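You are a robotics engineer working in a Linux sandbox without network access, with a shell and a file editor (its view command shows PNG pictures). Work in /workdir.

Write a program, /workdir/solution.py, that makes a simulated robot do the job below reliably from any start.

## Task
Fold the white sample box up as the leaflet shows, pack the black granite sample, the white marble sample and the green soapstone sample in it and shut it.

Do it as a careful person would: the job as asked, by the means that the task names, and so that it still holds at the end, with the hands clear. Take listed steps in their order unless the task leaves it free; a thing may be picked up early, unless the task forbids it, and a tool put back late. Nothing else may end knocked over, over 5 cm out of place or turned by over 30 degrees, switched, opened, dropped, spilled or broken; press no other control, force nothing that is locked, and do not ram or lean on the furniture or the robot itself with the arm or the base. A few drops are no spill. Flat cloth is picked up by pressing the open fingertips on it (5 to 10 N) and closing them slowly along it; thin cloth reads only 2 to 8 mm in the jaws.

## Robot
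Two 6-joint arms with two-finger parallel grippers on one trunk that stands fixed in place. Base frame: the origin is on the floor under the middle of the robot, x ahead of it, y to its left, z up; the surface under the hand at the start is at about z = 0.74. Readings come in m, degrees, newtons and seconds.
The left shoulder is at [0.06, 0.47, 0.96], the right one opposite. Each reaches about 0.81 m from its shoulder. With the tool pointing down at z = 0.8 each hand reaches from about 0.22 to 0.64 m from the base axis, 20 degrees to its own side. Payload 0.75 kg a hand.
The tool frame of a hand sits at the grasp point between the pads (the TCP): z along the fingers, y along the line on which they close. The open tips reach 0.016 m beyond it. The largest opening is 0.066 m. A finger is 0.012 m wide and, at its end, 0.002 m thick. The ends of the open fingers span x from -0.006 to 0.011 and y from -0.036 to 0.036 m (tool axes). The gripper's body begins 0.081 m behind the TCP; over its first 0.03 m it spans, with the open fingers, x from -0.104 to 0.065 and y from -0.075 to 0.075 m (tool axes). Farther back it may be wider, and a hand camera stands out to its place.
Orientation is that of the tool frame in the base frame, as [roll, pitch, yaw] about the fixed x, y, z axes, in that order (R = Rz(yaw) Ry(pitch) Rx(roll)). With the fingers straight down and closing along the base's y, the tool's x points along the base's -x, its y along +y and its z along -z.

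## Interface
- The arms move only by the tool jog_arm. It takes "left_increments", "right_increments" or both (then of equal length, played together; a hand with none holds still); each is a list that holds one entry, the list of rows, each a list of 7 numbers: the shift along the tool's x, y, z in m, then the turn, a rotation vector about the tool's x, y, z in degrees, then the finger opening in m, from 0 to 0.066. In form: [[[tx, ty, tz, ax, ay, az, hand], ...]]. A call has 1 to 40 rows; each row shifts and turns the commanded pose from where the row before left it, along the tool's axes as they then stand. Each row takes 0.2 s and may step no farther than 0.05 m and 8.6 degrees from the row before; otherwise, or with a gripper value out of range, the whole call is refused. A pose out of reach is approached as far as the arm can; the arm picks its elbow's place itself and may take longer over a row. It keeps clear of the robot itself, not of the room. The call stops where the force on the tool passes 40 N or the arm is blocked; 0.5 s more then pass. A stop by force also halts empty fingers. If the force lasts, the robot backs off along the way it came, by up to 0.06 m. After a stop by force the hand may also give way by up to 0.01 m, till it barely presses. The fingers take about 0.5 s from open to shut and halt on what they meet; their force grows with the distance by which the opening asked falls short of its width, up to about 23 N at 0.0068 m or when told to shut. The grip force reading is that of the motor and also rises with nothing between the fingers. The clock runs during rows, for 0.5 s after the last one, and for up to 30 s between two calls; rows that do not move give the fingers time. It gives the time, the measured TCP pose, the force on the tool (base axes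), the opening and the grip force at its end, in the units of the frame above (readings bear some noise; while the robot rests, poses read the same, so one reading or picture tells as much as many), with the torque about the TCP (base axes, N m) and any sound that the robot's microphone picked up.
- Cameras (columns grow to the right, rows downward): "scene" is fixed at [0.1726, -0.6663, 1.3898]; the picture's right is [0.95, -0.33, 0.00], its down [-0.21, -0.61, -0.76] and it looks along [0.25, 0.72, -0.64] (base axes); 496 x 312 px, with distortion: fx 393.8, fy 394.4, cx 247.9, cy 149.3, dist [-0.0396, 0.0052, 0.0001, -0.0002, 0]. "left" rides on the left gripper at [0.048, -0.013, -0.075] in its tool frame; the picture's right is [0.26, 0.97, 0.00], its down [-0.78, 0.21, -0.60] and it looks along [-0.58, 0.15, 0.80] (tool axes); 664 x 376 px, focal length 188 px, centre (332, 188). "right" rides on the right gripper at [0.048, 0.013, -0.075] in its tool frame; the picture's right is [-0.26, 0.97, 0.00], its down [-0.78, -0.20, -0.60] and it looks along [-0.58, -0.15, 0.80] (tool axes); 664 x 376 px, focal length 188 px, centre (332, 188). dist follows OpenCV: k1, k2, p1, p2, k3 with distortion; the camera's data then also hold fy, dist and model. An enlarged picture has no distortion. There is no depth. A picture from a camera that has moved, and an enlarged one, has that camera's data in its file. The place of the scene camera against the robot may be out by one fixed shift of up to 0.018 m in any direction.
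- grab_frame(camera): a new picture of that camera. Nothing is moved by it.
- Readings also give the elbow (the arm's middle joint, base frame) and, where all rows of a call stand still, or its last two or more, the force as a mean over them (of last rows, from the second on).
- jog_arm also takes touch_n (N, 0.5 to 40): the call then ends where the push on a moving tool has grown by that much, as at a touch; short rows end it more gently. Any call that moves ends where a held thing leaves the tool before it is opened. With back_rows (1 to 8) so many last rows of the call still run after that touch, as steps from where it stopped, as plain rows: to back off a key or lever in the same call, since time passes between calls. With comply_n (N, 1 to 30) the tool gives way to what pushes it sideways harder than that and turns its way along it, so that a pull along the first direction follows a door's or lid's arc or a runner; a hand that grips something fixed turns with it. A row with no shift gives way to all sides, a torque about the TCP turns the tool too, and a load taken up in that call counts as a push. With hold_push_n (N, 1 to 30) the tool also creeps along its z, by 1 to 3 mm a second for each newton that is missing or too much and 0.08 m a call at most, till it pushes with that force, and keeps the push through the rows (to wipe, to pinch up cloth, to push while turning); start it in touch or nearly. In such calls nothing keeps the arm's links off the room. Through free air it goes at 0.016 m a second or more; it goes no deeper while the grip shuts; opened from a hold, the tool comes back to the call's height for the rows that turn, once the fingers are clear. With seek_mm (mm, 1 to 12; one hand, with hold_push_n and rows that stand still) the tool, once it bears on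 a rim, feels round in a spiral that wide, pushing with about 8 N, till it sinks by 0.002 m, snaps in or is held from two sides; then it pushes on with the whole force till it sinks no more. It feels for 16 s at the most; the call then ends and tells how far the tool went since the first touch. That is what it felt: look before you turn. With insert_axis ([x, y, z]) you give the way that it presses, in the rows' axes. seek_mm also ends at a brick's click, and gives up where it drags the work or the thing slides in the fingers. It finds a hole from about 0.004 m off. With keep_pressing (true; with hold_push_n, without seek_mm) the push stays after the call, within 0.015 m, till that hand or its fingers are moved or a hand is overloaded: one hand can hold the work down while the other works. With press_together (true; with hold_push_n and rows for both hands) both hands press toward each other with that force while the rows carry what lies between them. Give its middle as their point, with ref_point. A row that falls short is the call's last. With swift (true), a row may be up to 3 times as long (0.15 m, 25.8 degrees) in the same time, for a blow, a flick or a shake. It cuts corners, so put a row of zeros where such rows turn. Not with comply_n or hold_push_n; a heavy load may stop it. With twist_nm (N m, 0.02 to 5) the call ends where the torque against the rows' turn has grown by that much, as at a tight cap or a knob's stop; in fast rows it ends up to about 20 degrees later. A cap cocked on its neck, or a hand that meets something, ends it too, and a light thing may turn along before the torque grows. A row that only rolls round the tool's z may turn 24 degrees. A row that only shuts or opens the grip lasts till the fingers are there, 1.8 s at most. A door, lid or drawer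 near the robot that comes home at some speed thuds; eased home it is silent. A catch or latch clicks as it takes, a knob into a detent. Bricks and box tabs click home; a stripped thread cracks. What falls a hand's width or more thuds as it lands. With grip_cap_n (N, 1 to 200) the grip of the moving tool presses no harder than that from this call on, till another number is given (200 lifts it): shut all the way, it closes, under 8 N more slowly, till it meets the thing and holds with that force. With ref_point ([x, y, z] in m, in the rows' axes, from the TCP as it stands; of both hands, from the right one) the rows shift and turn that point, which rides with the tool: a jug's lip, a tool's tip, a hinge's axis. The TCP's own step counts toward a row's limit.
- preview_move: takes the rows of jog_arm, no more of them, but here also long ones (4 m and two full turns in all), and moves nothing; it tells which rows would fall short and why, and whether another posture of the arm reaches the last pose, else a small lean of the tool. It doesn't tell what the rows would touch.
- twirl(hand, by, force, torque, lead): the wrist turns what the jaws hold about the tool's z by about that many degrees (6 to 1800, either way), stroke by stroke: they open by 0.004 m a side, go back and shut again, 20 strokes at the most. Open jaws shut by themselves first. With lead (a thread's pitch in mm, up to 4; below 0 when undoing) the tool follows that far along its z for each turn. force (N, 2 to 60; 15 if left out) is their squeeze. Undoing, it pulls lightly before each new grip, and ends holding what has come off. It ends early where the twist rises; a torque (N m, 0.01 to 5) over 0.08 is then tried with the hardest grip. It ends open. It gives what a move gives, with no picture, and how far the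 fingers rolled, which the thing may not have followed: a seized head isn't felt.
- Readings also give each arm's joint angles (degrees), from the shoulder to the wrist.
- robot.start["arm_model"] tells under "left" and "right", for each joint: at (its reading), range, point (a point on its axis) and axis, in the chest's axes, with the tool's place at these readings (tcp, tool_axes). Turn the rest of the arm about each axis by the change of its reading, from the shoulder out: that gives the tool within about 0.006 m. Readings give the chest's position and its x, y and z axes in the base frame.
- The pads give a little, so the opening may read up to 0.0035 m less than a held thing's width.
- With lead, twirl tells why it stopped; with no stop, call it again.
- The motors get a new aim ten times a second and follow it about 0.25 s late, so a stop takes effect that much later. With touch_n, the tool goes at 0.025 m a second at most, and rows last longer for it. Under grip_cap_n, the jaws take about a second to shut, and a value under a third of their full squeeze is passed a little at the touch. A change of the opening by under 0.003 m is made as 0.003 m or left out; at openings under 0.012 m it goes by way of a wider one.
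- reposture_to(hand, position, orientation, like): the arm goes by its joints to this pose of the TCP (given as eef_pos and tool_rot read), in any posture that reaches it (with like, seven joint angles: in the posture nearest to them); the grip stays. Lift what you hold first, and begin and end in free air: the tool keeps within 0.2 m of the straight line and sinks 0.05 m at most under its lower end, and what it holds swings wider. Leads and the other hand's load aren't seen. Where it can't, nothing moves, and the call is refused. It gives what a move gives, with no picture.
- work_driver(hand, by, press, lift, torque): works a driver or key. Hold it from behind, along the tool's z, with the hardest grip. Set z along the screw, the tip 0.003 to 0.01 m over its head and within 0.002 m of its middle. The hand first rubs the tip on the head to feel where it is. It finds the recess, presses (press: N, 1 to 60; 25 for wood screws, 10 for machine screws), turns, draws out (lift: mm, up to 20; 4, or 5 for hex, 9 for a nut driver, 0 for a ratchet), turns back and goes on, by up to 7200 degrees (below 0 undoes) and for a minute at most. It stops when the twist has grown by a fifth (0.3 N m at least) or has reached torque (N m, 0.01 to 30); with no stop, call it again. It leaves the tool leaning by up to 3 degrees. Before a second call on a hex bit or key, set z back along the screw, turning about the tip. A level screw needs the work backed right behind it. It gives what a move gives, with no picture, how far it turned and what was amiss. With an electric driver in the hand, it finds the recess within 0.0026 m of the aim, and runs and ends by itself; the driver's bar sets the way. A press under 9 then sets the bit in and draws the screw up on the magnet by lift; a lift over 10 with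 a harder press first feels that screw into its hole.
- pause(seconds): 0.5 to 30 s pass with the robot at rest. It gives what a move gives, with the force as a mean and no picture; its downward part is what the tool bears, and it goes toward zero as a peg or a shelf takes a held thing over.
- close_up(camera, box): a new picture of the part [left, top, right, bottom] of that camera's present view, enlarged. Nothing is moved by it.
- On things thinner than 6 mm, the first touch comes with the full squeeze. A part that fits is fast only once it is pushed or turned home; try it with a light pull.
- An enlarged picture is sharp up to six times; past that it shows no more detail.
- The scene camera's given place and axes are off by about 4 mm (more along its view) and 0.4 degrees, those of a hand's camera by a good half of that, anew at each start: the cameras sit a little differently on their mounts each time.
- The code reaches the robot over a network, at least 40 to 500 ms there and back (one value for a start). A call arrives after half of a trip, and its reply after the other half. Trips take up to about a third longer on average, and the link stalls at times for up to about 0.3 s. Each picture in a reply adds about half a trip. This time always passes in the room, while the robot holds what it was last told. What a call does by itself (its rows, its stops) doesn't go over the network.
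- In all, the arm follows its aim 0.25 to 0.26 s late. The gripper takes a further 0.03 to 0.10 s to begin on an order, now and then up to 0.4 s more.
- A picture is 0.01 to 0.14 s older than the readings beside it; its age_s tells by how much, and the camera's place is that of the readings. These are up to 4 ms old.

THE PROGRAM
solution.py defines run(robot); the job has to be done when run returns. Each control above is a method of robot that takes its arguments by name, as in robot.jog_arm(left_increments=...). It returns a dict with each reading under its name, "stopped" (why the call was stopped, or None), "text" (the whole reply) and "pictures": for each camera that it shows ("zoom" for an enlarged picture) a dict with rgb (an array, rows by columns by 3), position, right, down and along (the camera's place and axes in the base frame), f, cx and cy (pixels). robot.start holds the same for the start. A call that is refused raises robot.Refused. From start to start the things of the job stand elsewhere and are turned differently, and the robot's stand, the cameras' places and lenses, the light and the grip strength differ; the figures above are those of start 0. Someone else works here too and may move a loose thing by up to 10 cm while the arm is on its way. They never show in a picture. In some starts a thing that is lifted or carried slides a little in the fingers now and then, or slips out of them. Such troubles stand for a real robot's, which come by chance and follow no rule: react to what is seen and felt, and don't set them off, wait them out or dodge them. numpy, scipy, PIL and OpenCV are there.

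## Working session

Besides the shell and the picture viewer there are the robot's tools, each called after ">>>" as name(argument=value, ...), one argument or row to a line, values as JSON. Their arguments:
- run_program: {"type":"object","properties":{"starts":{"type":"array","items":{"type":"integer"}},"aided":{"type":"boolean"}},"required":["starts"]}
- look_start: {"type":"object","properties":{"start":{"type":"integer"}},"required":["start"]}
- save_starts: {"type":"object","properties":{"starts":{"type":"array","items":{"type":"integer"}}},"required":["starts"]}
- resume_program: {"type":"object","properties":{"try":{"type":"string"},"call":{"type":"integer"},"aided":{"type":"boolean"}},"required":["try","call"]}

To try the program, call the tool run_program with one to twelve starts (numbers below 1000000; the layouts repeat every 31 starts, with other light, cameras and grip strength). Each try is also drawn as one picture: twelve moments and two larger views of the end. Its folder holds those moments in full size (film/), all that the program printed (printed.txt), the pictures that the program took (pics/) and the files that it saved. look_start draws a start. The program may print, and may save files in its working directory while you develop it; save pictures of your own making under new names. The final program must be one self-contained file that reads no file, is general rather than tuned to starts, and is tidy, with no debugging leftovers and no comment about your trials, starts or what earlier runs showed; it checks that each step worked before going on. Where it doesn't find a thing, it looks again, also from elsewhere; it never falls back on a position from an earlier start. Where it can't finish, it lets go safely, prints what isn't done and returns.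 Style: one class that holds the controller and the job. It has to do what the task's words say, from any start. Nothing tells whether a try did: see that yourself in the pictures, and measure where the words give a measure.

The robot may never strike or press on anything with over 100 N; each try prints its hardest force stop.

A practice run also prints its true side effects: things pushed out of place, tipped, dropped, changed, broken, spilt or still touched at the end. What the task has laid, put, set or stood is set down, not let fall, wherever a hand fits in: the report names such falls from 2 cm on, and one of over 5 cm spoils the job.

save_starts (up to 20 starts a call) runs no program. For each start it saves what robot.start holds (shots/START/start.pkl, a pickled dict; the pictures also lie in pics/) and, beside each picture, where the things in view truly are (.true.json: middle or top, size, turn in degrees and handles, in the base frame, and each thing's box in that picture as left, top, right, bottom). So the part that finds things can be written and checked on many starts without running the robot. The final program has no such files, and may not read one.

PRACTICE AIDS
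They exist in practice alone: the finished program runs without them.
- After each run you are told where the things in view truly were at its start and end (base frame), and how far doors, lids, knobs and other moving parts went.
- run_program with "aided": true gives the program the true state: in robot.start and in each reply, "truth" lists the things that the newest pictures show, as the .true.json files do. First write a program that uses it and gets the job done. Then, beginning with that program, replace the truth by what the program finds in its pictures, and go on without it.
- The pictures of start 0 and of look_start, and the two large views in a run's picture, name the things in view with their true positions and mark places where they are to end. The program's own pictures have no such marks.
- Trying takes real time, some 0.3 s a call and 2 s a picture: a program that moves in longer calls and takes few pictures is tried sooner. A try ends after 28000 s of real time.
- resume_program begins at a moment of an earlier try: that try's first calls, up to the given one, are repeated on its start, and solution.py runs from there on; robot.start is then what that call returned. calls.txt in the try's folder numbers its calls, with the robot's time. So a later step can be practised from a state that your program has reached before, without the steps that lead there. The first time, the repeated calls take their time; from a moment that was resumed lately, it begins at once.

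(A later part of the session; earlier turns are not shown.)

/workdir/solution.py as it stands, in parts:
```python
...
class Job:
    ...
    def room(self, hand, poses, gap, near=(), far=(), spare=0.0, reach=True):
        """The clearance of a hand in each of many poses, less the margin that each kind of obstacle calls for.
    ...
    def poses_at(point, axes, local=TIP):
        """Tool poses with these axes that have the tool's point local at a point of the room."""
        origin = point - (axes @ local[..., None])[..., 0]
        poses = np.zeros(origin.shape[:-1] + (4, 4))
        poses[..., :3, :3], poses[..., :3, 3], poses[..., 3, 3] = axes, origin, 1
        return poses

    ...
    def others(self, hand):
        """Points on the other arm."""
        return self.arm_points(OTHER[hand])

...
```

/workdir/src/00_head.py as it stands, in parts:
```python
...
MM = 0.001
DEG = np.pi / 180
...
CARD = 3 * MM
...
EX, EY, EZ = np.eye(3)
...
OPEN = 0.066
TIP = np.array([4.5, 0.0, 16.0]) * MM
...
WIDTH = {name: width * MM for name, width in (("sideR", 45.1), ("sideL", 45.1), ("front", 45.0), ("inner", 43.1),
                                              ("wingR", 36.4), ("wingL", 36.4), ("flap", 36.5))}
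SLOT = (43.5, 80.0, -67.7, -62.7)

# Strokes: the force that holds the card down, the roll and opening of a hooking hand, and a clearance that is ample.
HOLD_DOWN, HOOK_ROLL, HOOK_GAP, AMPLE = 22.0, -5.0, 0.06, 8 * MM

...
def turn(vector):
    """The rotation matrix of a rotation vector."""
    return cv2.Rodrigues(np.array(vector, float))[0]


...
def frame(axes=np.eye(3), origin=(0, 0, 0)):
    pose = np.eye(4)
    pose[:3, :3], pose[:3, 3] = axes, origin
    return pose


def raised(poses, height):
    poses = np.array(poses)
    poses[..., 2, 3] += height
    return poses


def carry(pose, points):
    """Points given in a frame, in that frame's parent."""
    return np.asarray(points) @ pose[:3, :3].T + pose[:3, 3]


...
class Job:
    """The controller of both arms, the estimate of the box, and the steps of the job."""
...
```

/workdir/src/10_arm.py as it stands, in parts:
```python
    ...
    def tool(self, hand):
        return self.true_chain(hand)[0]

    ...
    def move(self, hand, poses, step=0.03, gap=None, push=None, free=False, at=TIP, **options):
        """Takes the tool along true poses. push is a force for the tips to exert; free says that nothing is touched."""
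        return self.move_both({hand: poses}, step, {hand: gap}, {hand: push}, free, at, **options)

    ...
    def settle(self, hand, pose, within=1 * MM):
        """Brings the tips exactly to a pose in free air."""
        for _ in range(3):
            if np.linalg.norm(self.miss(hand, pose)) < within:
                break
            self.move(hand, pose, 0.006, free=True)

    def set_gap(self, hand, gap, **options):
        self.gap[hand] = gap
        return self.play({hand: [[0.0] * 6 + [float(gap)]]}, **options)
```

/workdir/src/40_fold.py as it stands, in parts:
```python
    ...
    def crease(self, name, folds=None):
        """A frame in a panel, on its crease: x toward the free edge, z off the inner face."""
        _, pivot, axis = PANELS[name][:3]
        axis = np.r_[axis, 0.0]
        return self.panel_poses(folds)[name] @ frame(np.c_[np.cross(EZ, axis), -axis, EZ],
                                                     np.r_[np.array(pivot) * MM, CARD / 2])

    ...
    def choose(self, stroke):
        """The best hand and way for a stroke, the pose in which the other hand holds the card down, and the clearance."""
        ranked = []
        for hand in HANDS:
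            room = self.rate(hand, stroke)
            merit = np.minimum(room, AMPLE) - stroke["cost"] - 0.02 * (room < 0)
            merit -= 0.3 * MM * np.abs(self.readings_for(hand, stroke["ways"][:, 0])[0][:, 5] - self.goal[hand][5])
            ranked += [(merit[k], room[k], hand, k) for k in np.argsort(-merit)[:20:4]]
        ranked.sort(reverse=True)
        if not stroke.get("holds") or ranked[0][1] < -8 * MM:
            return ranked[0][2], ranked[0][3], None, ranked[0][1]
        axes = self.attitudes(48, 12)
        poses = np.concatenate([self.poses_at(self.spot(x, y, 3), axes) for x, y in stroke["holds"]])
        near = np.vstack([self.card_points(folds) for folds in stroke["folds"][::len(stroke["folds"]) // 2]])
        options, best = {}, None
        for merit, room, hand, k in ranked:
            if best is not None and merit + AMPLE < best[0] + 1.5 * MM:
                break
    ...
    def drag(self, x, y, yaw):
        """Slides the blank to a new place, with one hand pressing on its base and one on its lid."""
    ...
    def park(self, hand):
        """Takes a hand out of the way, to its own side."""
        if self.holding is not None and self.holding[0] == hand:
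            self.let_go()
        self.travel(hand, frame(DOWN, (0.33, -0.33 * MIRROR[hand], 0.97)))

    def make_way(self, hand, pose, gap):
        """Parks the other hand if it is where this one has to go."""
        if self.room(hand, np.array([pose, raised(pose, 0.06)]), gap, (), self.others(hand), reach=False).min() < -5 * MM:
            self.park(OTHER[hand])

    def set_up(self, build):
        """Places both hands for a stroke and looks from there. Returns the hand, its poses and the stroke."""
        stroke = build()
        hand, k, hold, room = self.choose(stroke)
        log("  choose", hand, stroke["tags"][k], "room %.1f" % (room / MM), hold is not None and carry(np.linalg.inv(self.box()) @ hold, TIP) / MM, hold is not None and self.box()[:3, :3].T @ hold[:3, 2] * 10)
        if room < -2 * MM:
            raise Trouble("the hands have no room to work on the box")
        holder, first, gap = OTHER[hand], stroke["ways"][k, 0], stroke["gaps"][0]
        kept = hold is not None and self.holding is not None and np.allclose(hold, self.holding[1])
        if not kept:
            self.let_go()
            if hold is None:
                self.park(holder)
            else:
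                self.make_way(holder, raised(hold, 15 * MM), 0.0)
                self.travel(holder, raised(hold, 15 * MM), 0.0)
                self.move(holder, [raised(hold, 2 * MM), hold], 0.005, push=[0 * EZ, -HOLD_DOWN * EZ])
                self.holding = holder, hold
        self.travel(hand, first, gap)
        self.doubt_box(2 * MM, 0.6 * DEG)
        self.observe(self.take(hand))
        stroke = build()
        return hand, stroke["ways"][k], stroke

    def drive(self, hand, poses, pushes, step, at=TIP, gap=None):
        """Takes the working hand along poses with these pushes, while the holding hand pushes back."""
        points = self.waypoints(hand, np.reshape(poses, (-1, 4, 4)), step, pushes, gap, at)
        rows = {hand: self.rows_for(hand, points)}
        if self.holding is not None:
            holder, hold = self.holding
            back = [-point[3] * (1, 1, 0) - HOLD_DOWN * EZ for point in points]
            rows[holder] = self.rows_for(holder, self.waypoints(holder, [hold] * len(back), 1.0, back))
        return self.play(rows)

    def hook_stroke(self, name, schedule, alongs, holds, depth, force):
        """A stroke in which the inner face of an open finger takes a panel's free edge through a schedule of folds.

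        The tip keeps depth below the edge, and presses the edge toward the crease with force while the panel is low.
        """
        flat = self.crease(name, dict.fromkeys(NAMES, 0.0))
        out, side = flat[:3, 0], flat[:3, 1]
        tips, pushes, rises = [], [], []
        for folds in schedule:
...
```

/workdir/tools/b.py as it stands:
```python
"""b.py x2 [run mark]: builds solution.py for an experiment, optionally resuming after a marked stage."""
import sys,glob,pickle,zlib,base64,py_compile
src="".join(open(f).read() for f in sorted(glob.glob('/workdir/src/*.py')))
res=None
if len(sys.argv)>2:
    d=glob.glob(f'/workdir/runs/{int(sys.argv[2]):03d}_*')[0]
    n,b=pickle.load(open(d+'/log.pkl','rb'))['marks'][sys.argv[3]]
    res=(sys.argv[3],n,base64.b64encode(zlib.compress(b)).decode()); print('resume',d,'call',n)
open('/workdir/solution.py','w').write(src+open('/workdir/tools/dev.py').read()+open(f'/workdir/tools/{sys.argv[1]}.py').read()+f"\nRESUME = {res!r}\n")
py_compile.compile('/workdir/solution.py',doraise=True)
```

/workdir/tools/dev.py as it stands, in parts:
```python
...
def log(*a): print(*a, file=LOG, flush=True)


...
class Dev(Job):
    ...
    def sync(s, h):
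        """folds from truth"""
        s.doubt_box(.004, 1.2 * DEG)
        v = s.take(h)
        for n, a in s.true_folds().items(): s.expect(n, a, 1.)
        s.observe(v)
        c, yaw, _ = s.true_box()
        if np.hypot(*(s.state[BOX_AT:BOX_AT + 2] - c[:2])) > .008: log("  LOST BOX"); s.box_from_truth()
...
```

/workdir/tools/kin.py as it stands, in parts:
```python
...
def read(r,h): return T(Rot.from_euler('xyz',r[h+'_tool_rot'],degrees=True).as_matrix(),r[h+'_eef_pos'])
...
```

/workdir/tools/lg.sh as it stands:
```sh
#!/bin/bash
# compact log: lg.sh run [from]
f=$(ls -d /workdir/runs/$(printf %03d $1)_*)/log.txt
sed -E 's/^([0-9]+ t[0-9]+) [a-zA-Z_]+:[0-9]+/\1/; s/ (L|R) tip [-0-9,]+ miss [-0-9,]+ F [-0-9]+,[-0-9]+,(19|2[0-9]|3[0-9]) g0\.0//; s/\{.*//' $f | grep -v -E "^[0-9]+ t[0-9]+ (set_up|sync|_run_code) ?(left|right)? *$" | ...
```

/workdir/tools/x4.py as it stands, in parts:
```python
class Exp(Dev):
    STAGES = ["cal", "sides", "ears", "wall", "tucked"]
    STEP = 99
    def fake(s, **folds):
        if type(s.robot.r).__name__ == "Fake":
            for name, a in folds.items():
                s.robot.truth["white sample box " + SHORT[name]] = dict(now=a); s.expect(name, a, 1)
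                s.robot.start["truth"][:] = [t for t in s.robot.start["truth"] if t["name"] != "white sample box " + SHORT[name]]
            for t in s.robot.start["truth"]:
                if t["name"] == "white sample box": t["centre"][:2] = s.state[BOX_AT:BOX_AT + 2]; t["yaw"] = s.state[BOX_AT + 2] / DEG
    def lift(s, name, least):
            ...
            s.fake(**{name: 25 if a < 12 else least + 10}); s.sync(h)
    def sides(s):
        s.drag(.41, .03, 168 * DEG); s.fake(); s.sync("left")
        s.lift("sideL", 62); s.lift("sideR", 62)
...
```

```bash
cd /workdir
python3 - <<'E'
s=open('/workdir/src/40_fold.py').read()
a=s.index("    def drive(self"); b=s.index("    def hook_stroke(")
s=s[:a]+'''    def drive(self, hand, poses, pushes, step, at=TIP, gap=None, **options):
        return self.move(hand, poses, step, gap, pushes, at=at, **options)

    @staticmethod
    def straddle(flat, points, rolls, leans, flip, offsets):
        """Poses of a hand that closes across a crease, with the lowest corner of one fingertip at these points.

        The hand rolls over the parent panel and leans along the crease (degrees); offsets lead outward from the
        middle of the hand to that fingertip.
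        """
        rolls, leans = np.broadcast_arrays(rolls, leans)
        axes = Rotation.from_euler("xy", np.c_[leans, -rolls], degrees=True).as_matrix() @ np.c_[flip * EY, flip * EX, -EZ]
        corner = TIP + np.outer(4.5 * MM * np.clip(-axes[:, 2, 0] * 8, -1, 1), EX) + np.outer(flip * offsets, EY)
        return flat @ Job.poses_at(np.array(points), axes, corner)

    def pinch_stroke(self, name):
        """One fingertip stands on the parent panel, the other presses on the free edge, and the hand rolls over."""
        flat, width = self.crease(name, {name: 0.0}), WIDTH[name]
        inside = OPEN - 4.5 * MM - width
        rolls = np.r_[-2.6, -2.6, np.linspace(0, PINCH_ROLL[name[:4]], 6)]
        lever = inside * np.sin(rolls * DEG)
        gaps = inside * np.cos(rolls * DEG) + np.sqrt(width ** 2 - lever ** 2)
        angles = np.maximum(rolls + np.arcsin(lever / width) / DEG, 0)
        gaps[:2] = OPEN
        ways, cost, tags = [], [], []
        for along, lean, flip, upright in itertools.product(ALONG[name], range(-40, 41, 8), (1, -1), (0, 0.5)):
            points = np.tile([-inside, along * MM, CARD / 2], (len(rolls), 1))
            points[0, 2] += 0.025
            way = self.straddle(flat, points, rolls, lean * (1 - upright * rolls.clip(0) / rolls[-1]), flip, -gaps / 2)
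            ways.append(np.r_[way, [raised(way[-1], 0.03)]])
            cost.append((0.08 * abs(lean) + 0.02 * abs(along - ALONG[name][0]) + 3 * upright) * MM)
            tags.append((along, lean, flip, upright))
        return dict(ways=np.array(ways), cost=np.array(cost), gaps=np.r_[gaps, OPEN], touched=(name,), tags=tags,
                    folds=[{name: angle} for angle in np.r_[angles, angles[-1] / 2]], out=flat[:3, 0])

    def pinch(self, name):
        hand, poses, stroke = self.set_up(lambda: self.pinch_stroke(name))
        sense = np.sign(poses[0, :3, 1] @ stroke["out"])
        inner = TIP - EY * sense * (OPEN - 4 * MM) / 2
        pivot, axis = carry(poses[1], inner), np.cross(stroke["out"], EZ)

        def rolled(pose, angle):
            axes = turn(axis * angle)
            return frame(axes, pivot - axes @ pivot) @ pose

        def roll():
            return np.arcsin(sense * self.tool(hand)[2, 1])

        self.move(hand, raised(poses[1], 5 * MM), 0.01, free=True)
        self.settle(hand, raised(poses[1], 5 * MM), 1.5 * MM)
        self.move(hand, [poses[1]] * 3, 0.004, push=np.outer([0.3, 0.7, 1], -24 * EZ))
        level = roll() - np.arcsin(sense * poses[1, 2, 1])
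        log("     level", level / DEG)
        self.move(hand, [rolled(poses[1], level + 0.3 * DEG)] * 2, 0.004, push=-24 * EZ, at=inner)
        log("     roll", roll() / DEG)
        self.set_gap(hand, 0.0, grip_cap_n=9)
        for k in range(2, len(poses) - 1):
            self.move(hand, rolled(poses[k], level), 0.006, push=-24 * EZ, at=inner, grip_cap_n=self.CAP if k > 2 else 11)
            log("     roll %.1f grip %.1f" % (roll() / DEG, self.reply[hand + "_grip_force"]))
        self.move(hand, [poses[-2], poses[-2], poses[-1]], 0.01, gap=OPEN, push=[-8 * EZ, 0 * EZ, 0 * EZ], grip_cap_n=200)
        return hand

'''+s[b:]
s=s.replace("        if not stroke.get(\"holds\") or","        if not stroke.get(\"holds\") or")
s=s.replace('''            if hold is None:
                self.park(holder)
''','''            if hold is None:
                self.make_way(hand, stroke["ways"][k], gap)
''')
s=s.replace('''        if self.room(hand, np.array([pose, raised(pose, 0.06)]), gap, (), self.others(hand), reach=False).min() < -5 * MM:''','''        poses = np.reshape([pose, raised(pose, 0.06)], (-1, 4, 4))
        if self.room(hand, poses, gap, (), self.others(hand), reach=False).min() < 0:''')
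open('/workdir/src/40_fold.py','w').write(s)
s=open('/workdir/src/00_head.py').read()
s=s.replace('''SLOT = (43.5''','''ALONG = {"sideR": (0, 25, -25, 50, -50), "sideL": (0, 25, -25, 50, -50), "inner": (0, 22, -22, 92, -92),
         "wingR": (12, 32, -8), "wingL": (-12, -32, 8), "flap": (0, 35, -35, 70, -70)}
PINCH_ROLL = {"side": 40, "inne": 40, "wing": 34, "flap": 34}
SLOT = (43.5''')
s=s.replace("22.0, -5.0, 0.06,","22.0, -6.0, 0.045,")
open('/workdir/src/00_head.py','w').write(s)
s=open('/workdir/tools/x4.py').read()
s=s[:s.index("    def sides")].replace('["cal", "sides", "ears", "wall", "tucked"]','["cal", "moved", "pinches"]').replace("STEP = 99","STEP, CAP = 99, 16")+'''    def moved(s):
        s.drag(.405, .04, 172 * DEG); s.fake(); s.sync("left")
    def pinches(s):
        for n in ("sideL", "sideR", "inner", "wingL", "flap"):
            try:
                h = s.pinch(n); s.fake(**{n: 25}); s.sync(h)
            except Trouble as e: log("TROUBLE", n, e)
'''
open('/workdir/tools/x5.py','w').write(s)
E
python3 tools/b.py x5 16 cal && python3 tools/fake.py 26 && grep -E "choose|TROU" /tmp/log.txt | cut -c1-80
```

```text
resume /workdir/runs/016_start26 call 20
MARK moved 27
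MARK pinches 114
  choose right (-50, 32, -1, 0.5) room 9.2 False False
  choose left (0, 0, 1, 0) room 10.0 False False
  choose left (0, 0, 1, 0) room 13.4 False False
  choose right (-12, 0, -1, 0) room 17.5 False False
  choose right (0, 0, -1, 0) room 17.5 False False
```

>>> resume_program(
  try="016_start26",
  call=20,
  aided=true,
)

```text
start 26: the program ran to its end; ended at 197 s after 90 calls; force stops 0; side effects: none; picture: runs/026_start26/film.png
truly, at the start (base frame, m): white sample box middle [0.445, 0.015, 0.741], turned 162.0 degrees; black granite sample middle [0.326, 0.271, 0.749], turned -24.0 degrees; white sample box inside top [0.444, 0.013, 0.743], turned 162.0 degrees; white marble sample middle [0.517, 0.353, 0.749], turned 175.0 degrees; green soapstone sample middle [0.361, -0.307, 0.749], turned -71.0 degrees; white sample box right front ear middle [0.348, 0.149, 0.741], turned to -0.0 degrees (shut 90.0, open 0.0); white sample box right back ear middle [0.288, -0.032, 0.741], turned to 0.0 degrees (shut 90.0, open 0.0); white sample box back wall middle [0.415, -0.075, 0.741], turned to -0.0 degrees (shut 90.0, open 0.0); white sample box right lid wing middle [0.268, -0.122, 0.741], turned to 0.0 degrees (shut 90.0, open 0.0); white sample box lid middle [0.387, -0.159, 0.741], turned to -0.0 degrees (shut 90.0, open 0.0); white sample box inner wall middle [0.491, 0.153, 0.741], turned to 0.0 degrees (shut 90.0, open 0.0); white sample box wall top middle [0.483, 0.129, 0.741], turned to -0.0 degrees (shut 90.0, open 0.0); white sample box front wall middle [0.475, 0.104, 0.741], turned to -0.0 degrees (shut 90.0, open 0.0); white sample box right side middle [0.317, 0.057, 0.741], turned to 0.0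 degrees (shut 90.0, open 0.0); white sample box lid flap middle [0.36, -0.239, 0.741], turned to 0.0 degrees (shut 90.0, open 0.0); white sample box left lid wing middle [0.503, -0.201, 0.741], turned to 0.0 degrees (shut 90.0, open 0.0)
truly, at the end (base frame, m): white sample box middle [0.438, 0.031, 0.742], turned 167.0 degrees; black granite sample middle [0.326, 0.271, 0.749], turned -24.0 degrees; white marble sample middle [0.517, 0.353, 0.749], turned 175.0 degrees; green soapstone sample middle [0.359, -0.31, 0.749], turned -72.0 degrees; white sample box lid flap middle [0.379, -0.23, 0.742], turned to 0.6 degrees (shut 90.0, open 0.0); white sample box wall top middle [0.465, 0.148, 0.742], turned to 0.5 degrees (shut 90.0, open 0.0); white sample box front wall middle [0.459, 0.123, 0.742], turned to -0.0 degrees (shut 90.0, open 0.0); white sample box inner wall middle [0.47, 0.173, 0.742], turned to -0.2 degrees (shut 90.0, open 0.0); white sample box lid middle [0.397, -0.148, 0.741], turned to 0.0 degrees (shut 90.0, open 0.0); white sample box right front ear middle [0.329, 0.155, 0.742], turned to 0.1 degrees (shut 90.0, open 0.0); white sample box right lid wing middle [0.276, -0.123, 0.742], turned to 0.1 degrees (shut 90.0, open 0.0); white sample box left lid wing middle [0.518, -0.178, 0.742], turned to 0.1 degrees (shut 90.0, open 0.0); white sample box back wall middle [0.417, -0.061, 0.742], turned to -0.0 degrees (shut 90.0, open 0.0); white sample box left front ear middle [0.59, 0.095, 0.742], turned to 0.1 degrees (shut 90.0, open 0.0); white sample box right side middle [0.307, 0.061, 0.742], turned to 0.1 degrees (shut 90.0, open 0.0); white sample box left side middle [0.569, 0.001, 0.742], turned to 0.1 degrees (shut 90.0, open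 0.0)
truly, parts that move: white sample box right front ear turns from 90 (shut) to 0 (open) degrees: -0 at the start, -0 to 0.2 on the way, 0.1 at the end; white sample box right back ear turns from 90 (shut) to 0 (open) degrees: 0 at the start, 0 to 0.1 on the way, 0.1 at the end; white sample box back wall turns from 90 (shut) to 0 (open) degrees: -0 at the start, -0.1 to 0.1 on the way, -0 at the end; white sample box right lid wing turns from 90 (shut) to 0 (open) degrees: 0 at the start, 0 to 0.1 on the way, 0.1 at the end; white sample box lid turns from 90 (shut) to 0 (open) degrees: -0 at the start, -0.1 to 0.1 on the way, 0 at the end; white sample box inner wall turns from 90 (shut) to 0 (open) degrees: 0 at the start, -0.3 to 0 on the way, -0.2 at the end; white sample box wall top turns from 90 (shut) to 0 (open) degrees: -0 at the start, -0 to 0.5 on the way, 0.5 at the end; white sample box front wall turns from 90 (shut) to 0 (open) degrees: -0 at the start, -0 to 0.1 on the way, -0 at the end
MARK moved 27
MARK pinches 110
```

```bash
cd /workdir; tools/lg.sh 26 26
```

```text
28 t52 travel L tip 160,-263,213 miss 1,0,-1 F -7,2,1 g0.0 
29 t55 travel R tip -127,46,25 miss 1,0,-3 F 12,14,3 g66.0 
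   seen 145 144 [420.7  40.5 166.9] 
31 t58 move R tip -126,45,8 miss 2,-1,-0 F 12,15,4 g66.0 
32 t59 move R tip -127,45,7 miss 1,-1,-1 F 12,13,3 g66.0 
33 t60 move R tip -129,47,5 miss -1,2,-3 F -11,-12,-5 g66.0 
34 t60 move R tip -129,46,8 miss -0,-0,-0 F -7,-6,-2 g66.0 
35 t62 move R tip -129,47,5 miss -1,1,1 F 4,0,24 g66.0 
     level 2.4552903190940043
36 t63 move R tip -128,46,8 miss 0,-0,3 F -8,-18,20 g65.5 
     roll 4.8620606527972425
37 t69 set_gap R tip -113,45,5 miss 15,-1,-0 F 10,3,26 g13.3 box 429,39,167 
38 t70 move box 434,38,167 
     roll 6.1 grip 22.9
39 t72 move R tip -113,45,5 miss 12,-0,-5 F -6,-13,14 g0.0 
     roll 12.8 grip 23.1
40 t73 move R tip -114,49,5 miss 10,3,-9 F -7,-13,12 g0.0 box 434,35,167 
     roll 18.7 grip 22.6
41 t75 move R tip -113,53,5 miss 9,7,-12 F -7,-14,11 g0.0 box 433,33,166 
     roll 24.8 grip 22.1
42 t76 move R tip -112,54,5 miss 7,9,-15 F -6,-7,16 g0.0 box 431,32,166 
     roll 31.4 grip 22.8
43 t78 move R tip -111,54,5 miss 4,9,-17 F -7,-7,15 g0.0 box 431,31,166 
     roll 37.8 grip 23.0
44 t80 move R tip -115,45,46 miss 1,-0,-6 F -6,-12,-6 g65.8 box 422,37,167 
   seen 151 151 [424.   38.1 166.7] 
  choose left (-25, 0, -1, 0) room 13.4 False False
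46 t85 travel R tip 10,382,215 miss -1,2,1 F -5,-5,0 g65.8 
47 t90 travel L tip 129,-27,28 miss 1,-2,2 F 6,-6,2 g65.8 
   seen 285 282 [424.9  37.9 166.9] 
49 t92 move L tip 127,-27,7 miss -1,-2,0 F 6,-5,2 g65.8 
50 t93 move L tip 127,-26,7 miss -1,-1,0 F 4,-6,3 g65.8 
51 t95 move L tip 128,-25,2 miss -0,-0,0 F 1,-2,25 g65.8 box 422,36,167 
     level 0.050148285254583085
52 t96 move L tip 128,-25,2 miss -0,0,1 F 2,-5,24 g66.0 
     roll -1.871320066763105
53 t102 set_gap L tip 126,-25,2 miss -2,0,1 F -1,-3,23 g60.6 box 421,37,167 
54 t103 move L tip 126,-25,4 miss -0,0,1 F 2,-0,26 g60.3 sideR=4 box 421,36,167 
     roll 0.7 grip 9.2
55 t105 move L tip 117,-26,6 miss -8,-1,-1 F -4,1,17 g35.9 sideR=0 box 418,38,167 
     roll 7.2 grip 2.0
56 t106 move L tip 114,-29,4 miss -10,-4,-8 F 1,-0,16 g0.0 box 408,45,168 
     roll 14.5 grip 19.1
57 t108 move L tip 114,-29,3 miss -8,-4,-12 F 2,1,14 g0.0 
     roll 21.6 grip 22.5
58 t109 move L tip 114,-29,4 miss -6,-4,-14 F 6,-0,16 g0.0 
     roll 29.1 grip 22.8
59 t111 move 
     roll 37.2 grip 22.2
60 t113 move L tip 116,-23,45 miss -0,2,-7 F -14,9,-6 g66.0 box 426,31,167 
   seen 177 177 [429.4  31.5 166.6] 
  choose left (0, 0, -1, 0) room 9.3 False False
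62 t118 travel L tip 0,-136,21 miss 0,2,-6 F -10,5,-4 g66.0 
   seen 195 194 [431.   30.3 166.5] 
64 t120 move L tip -1,-136,12 miss -1,2,5 F 5,-2,3 g66.0 
65 t121 move L tip 1,-138,8 miss 1,0,1 F 5,-2,3 g66.0 
66 t122 move L tip 2,-138,6 miss 2,-0,-1 F 8,-3,4 g66.0 
67 t123 move L tip 2,-138,6 miss 2,-0,-1 F 8,-3,3 g66.0 
68 t124 move L tip 1,-139,2 miss 1,-1,0 F 4,-1,27 g66.0 
     level 0.2109701923791041
69 t126 move L tip 0,-139,3 miss 0,-1,1 F 7,-1,26 g66.0 
     roll -0.37397112067684174
70 t131 set_gap L tip 1,-136,3 miss 1,2,1 F 2,0,25 g60.6 
71 t132 move L tip 0,-133,4 miss 0,2,1 F 6,0,23 g54.6 
     roll 1.6 grip 2.4
72 t134 move L tip 2,-123,5 miss 2,12,-2 F 4,2,16 g24.7 box 427,35,167 
     roll 7.9 grip 1.6
73 t135 move L tip 5,-120,4 miss 5,14,-7 F 2,0,18 g0.3 box 427,44,167 
     roll 14.5 grip 0.4
74 t137 move L tip 5,-120,4 miss 5,12,-11 F 0,-2,17 g0.0 
     roll 21.5 grip 0.0
75 t138 move 
     roll 28.4 grip 0.1
76 t140 move 
     roll 35.4 grip 0.1
77 t142 move L tip 1,-126,44 miss 1,0,-7 F -9,7,-6 g66.0 box 431,29,167 
   seen 130 130 [435.3  29.  166.6] 
  choose right (-12, 0, -1, 0) room 17.4 False False
79 t146 travel R tip -110,193,24 miss 5,-2,-3 F 10,9,2 g65.8 
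   seen 229 226 [435.7  28.8 167. ] 
81 t148 move R tip -114,195,7 miss 2,-0,-0 F 9,9,2 g65.8 
82 t149 move R tip -114,195,6 miss 1,-0,-1 F 9,8,4 g65.8 
83 t150 move R tip -115,194,7 miss 0,-1,-0 F -4,-3,-1 g65.8 
84 t151 move R tip -115,196,2 miss -0,1,-1 F -2,-3,25 g66.0 
     level 0.33598588247391686
85 t152 move R tip -115,195,3 miss -0,-0,-0 F -3,-4,21 g66.0 
     roll -0.41523763818715015
86 t158 set_gap R tip -114,195,3 miss 2,-0,-0 F 2,-1,22 g61.4 
87 t159 move R tip -110,195,3 miss 3,-0,-1 F 5,1,23 g52.0 box 432,29,167 
     roll 1.1 grip 2.7
88 t161 move R tip -103,194,5 miss 9,-1,-3 F 3,-1,22 g29.9 box 436,29,167 
     roll 6.6 grip 2.0
89 t162 move R tip -98,193,3 miss 13,-2,-8 F -0,-4,13 g0.0 box 444,28,168 
     roll 12.4 grip 22.8
90 t163 move R tip -98,193,3 miss 11,-2,-11 F -4,-7,10 g0.0 
     roll 18.7 grip 22.6
91 t165 move R tip -97,194,3 miss 10,-0,-14 F -7,-9,7 g0.0 box 443,27,168 
     roll 24.8 grip 22.8
92 t166 move R tip -95,197,4 miss 10,2,-15 F -6,-6,7 g0.0 box 441,25,168 
     roll 30.8 grip 22.5
93 t168 move R tip -105,193,46 miss -1,-2,-3 F -6,-7,-6 g65.5 box 435,29,167 
   seen 221 220 [439.2  28.  166.7] 
  choose right (0, 0, -1, 0) room 17.4 False False
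95 t173 travel R tip -1,257,26 miss -1,-1,-0 F -6,-6,-5 g65.5 
   seen 99 99 [438.5  29.  166.8] 
97 t176 move R tip -1,257,9 miss -1,-1,3 F -1,0,3 g65.5 
98 t176 move R tip -0,258,6 miss -0,0,0 F 5,6,3 g65.5 
99 t178 move R tip -0,259,2 miss -0,1,1 F 2,3,26 g65.0 box 435,30,167 
     level 0.3213258395453
100 t179 move R tip -1,259,2 miss -1,1,1 F 4,4,24 g65.8 
     roll -1.3790016026255967
101 t185 set_gap R tip -1,256,2 miss -1,-2,1 F 3,0,21 g58.5 box 435,29,167 
102 t186 move R tip -1,256,4 miss -1,1,1 F 3,3,23 g58.5 flap=4 
     roll 1.0 grip 8.3
103 t188 move R tip 0,249,5 miss 0,-7,-1 F -2,-7,17 g27.0 flap=1 box 433,22,167 
     roll 6.7 grip 2.0
104 t189 move R tip 2,250,4 miss 2,-4,-6 F 2,-1,14 g0.0 box 429,10,167 
     roll 13.5 grip 17.0
105 t191 move R tip 2,250,4 miss 2,-3,-9 F 2,2,13 g0.0 
     roll 19.9 grip 16.9
106 t192 move R tip 2,250,3 miss 2,-0,-12 F 3,6,14 g0.0 
     roll 26.5 grip 16.7
107 t193 move R tip 3,250,4 miss 3,2,-14 F 6,12,16 g0.0 
     roll 33.5 grip 16.9
108 t196 move R tip -0,250,44 miss -0,3,-4 F -2,-4,-5 g65.8 box 438,31,167 
   seen 70 70 [441.7  30.6 167.2] 
```

```bash
cd /workdir && ls && wc -l src/*.py tools/*.py && cat src/00_head.py
```

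```text
__pycache__
pics
runs
shots
solution.py
src
start0
tools
view
   152 src/00_head.py
   178 src/10_arm.py
   267 src/20_see.py
   155 src/30_plan.py
   348 src/40_fold.py
    19 tools/a1.py
    39 tools/a2.py
    39 tools/a3.py
    10 tools/b.py
   131 tools/dev.py
    27 tools/e1.py
    26 tools/e2.py
    30 tools/e3.py
    27 tools/fake.py
    36 tools/kin.py
    21 tools/lay.py
    15 tools/mont.py
    78 tools/old_pinch.py
    28 tools/r1.py
    29 tools/r2.py
    80 tools/vis.py
    39 tools/x1.py
    51 tools/x2.py
    26 tools/x3.py
    34 tools/x4.py
    25 tools/x5.py
  1910 total
"""Folds a roll-end mailer box from its flat blank, packs three stone samples in it and shuts it."""

import itertools

import cv2
import numpy as np
from scipy.spatial.transform import Rotation

MM = 0.001
DEG = np.pi / 180
TABLE = 0.74
CARD = 3 * MM
STONE = np.array([75, 50, 18]) * MM
HANDS = ("left", "right")
OTHER = {"left": "right", "right": "left"}
EX, EY, EZ = np.eye(3)
DOWN = np.diag([-1.0, 1.0, -1.0])

# The arms: links, joint stiffness (N m / rad) and the half width of each joint's friction band.
MIRROR = {"left": -1.0, "right": 1.0}
UPPER_ARM, UPPER_ARM_BEND, FOREARM, WRIST_TO_TCP = 0.30585, 11.23 * DEG, 0.3, 0.1998
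JOINTS = [0, 1, 3, 4, 5, 6]
STIFFNESS = np.array([60.0, 280.0, 230.0, 15.0, 40.0, 10.0])
FRICTION_BAND = np.array([0.3, 0.7, 0.45, 0.2, 0.15, 0.3]) * DEG
OPEN = 0.066
TIP = np.array([4.5, 0.0, 16.0]) * MM
MOUNT = {"left": ([47.7, -12.65, -75.0], [-31.16, -24.0, 72.44]),
         "right": ([47.7, 12.65, -75.0], [-25.68, -33.39, 100.79])}

# The shape of a hand in its tool frame, in mm: blocks by their corners, and a finger by its
# half width and its thickness at several distances from its end. The robot's own body is a slab.
HAND_BLOCKS = (((-20, -75, -106), (30, 75, -76)), ((30, -34, -95), (65, 34, -69)),
               ((-106, -22, -145), (-20, 22, -97)), ((-32, -36, -220), (36, 36, -100)))
FINGER = ((0, 5, 2), (20, 12, 10), (40, 19, 19), (58, 28, 25), (74, 30, 25))
BODY_FRONT, BODY_TOP = 0.185, 0.87

# The blank in mm, lying flat: x along the box, y toward the lid. R is the side at +x, L the side at -x.
# Each panel: parent, a point of its crease, the crease's axis, its outline and which edges of that are not cut.
PANELS = {
    "base": (None, (0, 0), (1, 0), [(-111.5, -71.5), (111.5, -71.5), (111.5, 71.5), (-111.5, 71.5)], (0, 1, 2, 3)),
    "front": ("base", (0, -71.5), (-1, 0),
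              [(-111.5, -71.5), (111.5, -71.5), (113, -76), (113, -116.5), (-113, -116.5), (-113, -76)], (0, 3)),
    "top": ("front", (0, -116.5), (-1, 0),
            [(-108.6, -116.5), (108.6, -116.5), (108.6, -123.4), (-108.6, -123.4)], (0, 2)),
    "inner": ("top", (0, -123.4), (-1, 0),
              [(-108.6, -123.4), (108.6, -123.4), (106, -166.5), (79, -166.5), (77, -169.5), (46, -169.5),
               (44, -166.5), (-44, -166.5), (-46, -169.5), (-77, -169.5), (-79, -166.5), (-106, -166.5)], (0,)),
    "back": ("base", (0, 71.5), (1, 0), [(-111.5, 71.5), (111.5, 71.5), (111.5, 116.6), (-111.5, 116.6)], (0, 2)),
    "lid": ("back", (0, 116.6), (1, 0),
            [(-107.3, 116.6), (107.3, 116.6), (107.3, 249.8), (-107.3, 249.8)], (0, 1, 2, 3)),
    "flap": ("lid", (0, 249.8), (1, 0), [(-102.3, 249.8), (102.3, 249.8), (90.8, 286.3), (-90.8, 286.3)], (0,)),
}
for _end, _s in (("R", 1), ("L", -1)):
    for _name, _parent, _pivot, _axis, _outline, _uncut in (
            ("side", "base", (111.5, 0), (0, -_s),
             [(111.5, 68.2), (111.5, -68.2), (156.6, -68.2), (156.6, 68.2)], (0, 1, 3)),
            ("front ear", "side" + _end, (135, -68.2), (-1, 0),
             [(114.9, -68.2), (154.8, -68.2), (154.8, -105.5), (144.8, -126), (114.9, -126)], (0,)),
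            ("back ear", "side" + _end, (135, 68.2), (1, 0),
             [(114.9, 68.2), (154.8, 68.2), (154.8, 100.5), (145, 119.5), (114.9, 119.5)], (0,)),
            ("wing", "lid", (107.3, 183), (0, -_s),
             [(107.3, 242.7), (107.3, 122.5), (114.5, 124), (120.3, 128), (127, 135), (135, 147), (143.7, 163),
              (143.7, 228)], (0,))):
        PANELS[_name + _end] = (_parent, (_s * _pivot[0], _pivot[1]), _axis,
                                [(_s * x, y) for x, y in _outline], _uncut)
NAMES = list(PANELS)
WIDTH = {name: width * MM for name, width in (("sideR", 45.1), ("sideL", 45.1), ("front", 45.0), ("inner", 43.1),
                                              ("wingR", 36.4), ("wingL", 36.4), ("flap", 36.5))}
ALONG = {"sideR": (0, 25, -25, 50, -50), "sideL": (0, 25, -25, 50, -50), "inner": (0, 22, -22, 92, -92),
         "wingR": (12, 32, -8), "wingL": (-12, -32, 8), "flap": (0, 35, -35, 70, -70)}
PINCH_ROLL = {"side": 40, "inne": 40, "wing": 34, "flap": 34}
SLOT = (43.5, 80.0, -67.7, -62.7)

# Strokes: the force that holds the card down, the roll and opening of a hooking hand, and a clearance that is ample.
HOLD_DOWN, HOOK_ROLL, HOOK_GAP, AMPLE = 22.0, -6.0, 0.045, 8 * MM

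# Where the estimated quantities lie in the state vector.
ARM_AT = {"left": 0, "right": 15}     # six joint offsets, camera shift, camera turn, shift of the stand
SCENE_AT, SHAKE_AT, BOX_AT, FOLD_AT = 30, 36, 42, 45
STATE_SIZE = FOLD_AT + len(NAMES)


class Trouble(Exception):
    """A step cannot be done as things stand."""


def turn(vector):
    """The rotation matrix of a rotation vector."""
    return cv2.Rodrigues(np.array(vector, float))[0]


def turn_vector(matrix):
    return Rotation.from_matrix(matrix).as_rotvec()


def frame(axes=np.eye(3), origin=(0, 0, 0)):
    pose = np.eye(4)
    pose[:3, :3], pose[:3, 3] = axes, origin
    return pose


def raised(poses, height):
    poses = np.array(poses)
    poses[..., 2, 3] += height
    return poses


def carry(pose, points):
    """Points given in a frame, in that frame's parent."""
    return np.asarray(points) @ pose[:3, :3].T + pose[:3, 3]


def unit(vector):
    return np.asarray(vector, float) / (np.linalg.norm(vector, axis=-1, keepdims=True) + 1e-12)


def between(a, b, share):
    """The pose a share of the way from a to b."""
    return frame(a[:3, :3] @ turn(share * turn_vector(a[:3, :3].T @ b[:3, :3])),
                 a[:3, 3] + share * (b[:3, 3] - a[:3, 3]))


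def sample(image, pixels):
    return cv2.remap(image, pixels[..., 0].astype("f4"), pixels[..., 1].astype("f4"), cv2.INTER_LINEAR,
                     borderMode=cv2.BORDER_REPLICATE)


class Job:
    """The controller of both arms, the estimate of the box, and the steps of the job."""

    def __init__(self, robot):
        self.robot = robot
        start = robot.start
        self.shoulder = {h: np.array(start["arm_model"][h]["point"][1]) + start["chest position"] for h in HANDS}
        self.limits = np.array(start["arm_model"]["left"]["range"])[JOINTS] * DEG
        self.state = np.zeros(STATE_SIZE)
        arm = [1.5 * DEG] * 6 + [3 * MM] * 3 + [0.3 * DEG] * 3 + [1 * MM] * 3
        self.cov = np.diag(np.square(2 * arm + [10 * MM] * 3 + [0.4 * DEG] * 3 + [0] * (STATE_SIZE - SHAKE_AT)))
        self.joints, self.reply = {}, None
        self.note(start)
        self.command = {h: self.read_pose(start, h) for h in HANDS}
        self.gap = {h: OPEN for h in HANDS}
        self.heading = {h: np.zeros(6) for h in HANDS}
        self.goal = {h: self.joints[h].copy() for h in HANDS}
        self.load = {h: np.zeros(6) for h in HANDS}
        self.band = {h: np.c_[np.zeros(6), FRICTION_BAND] for h in HANDS}
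        self.band_cov = {h: np.array([np.diag([(0.4 * DEG) ** 2, (0.4 * w) ** 2]) for w in FRICTION_BAND])
                         for h in HANDS}
        self.seen_at = {h: self.joints[h].copy() for h in HANDS}
        self.edges, self.skin = self.model_edges(), self.model_skin()
        self.leaflet, self.stones, self.holding = None, {}, None
```

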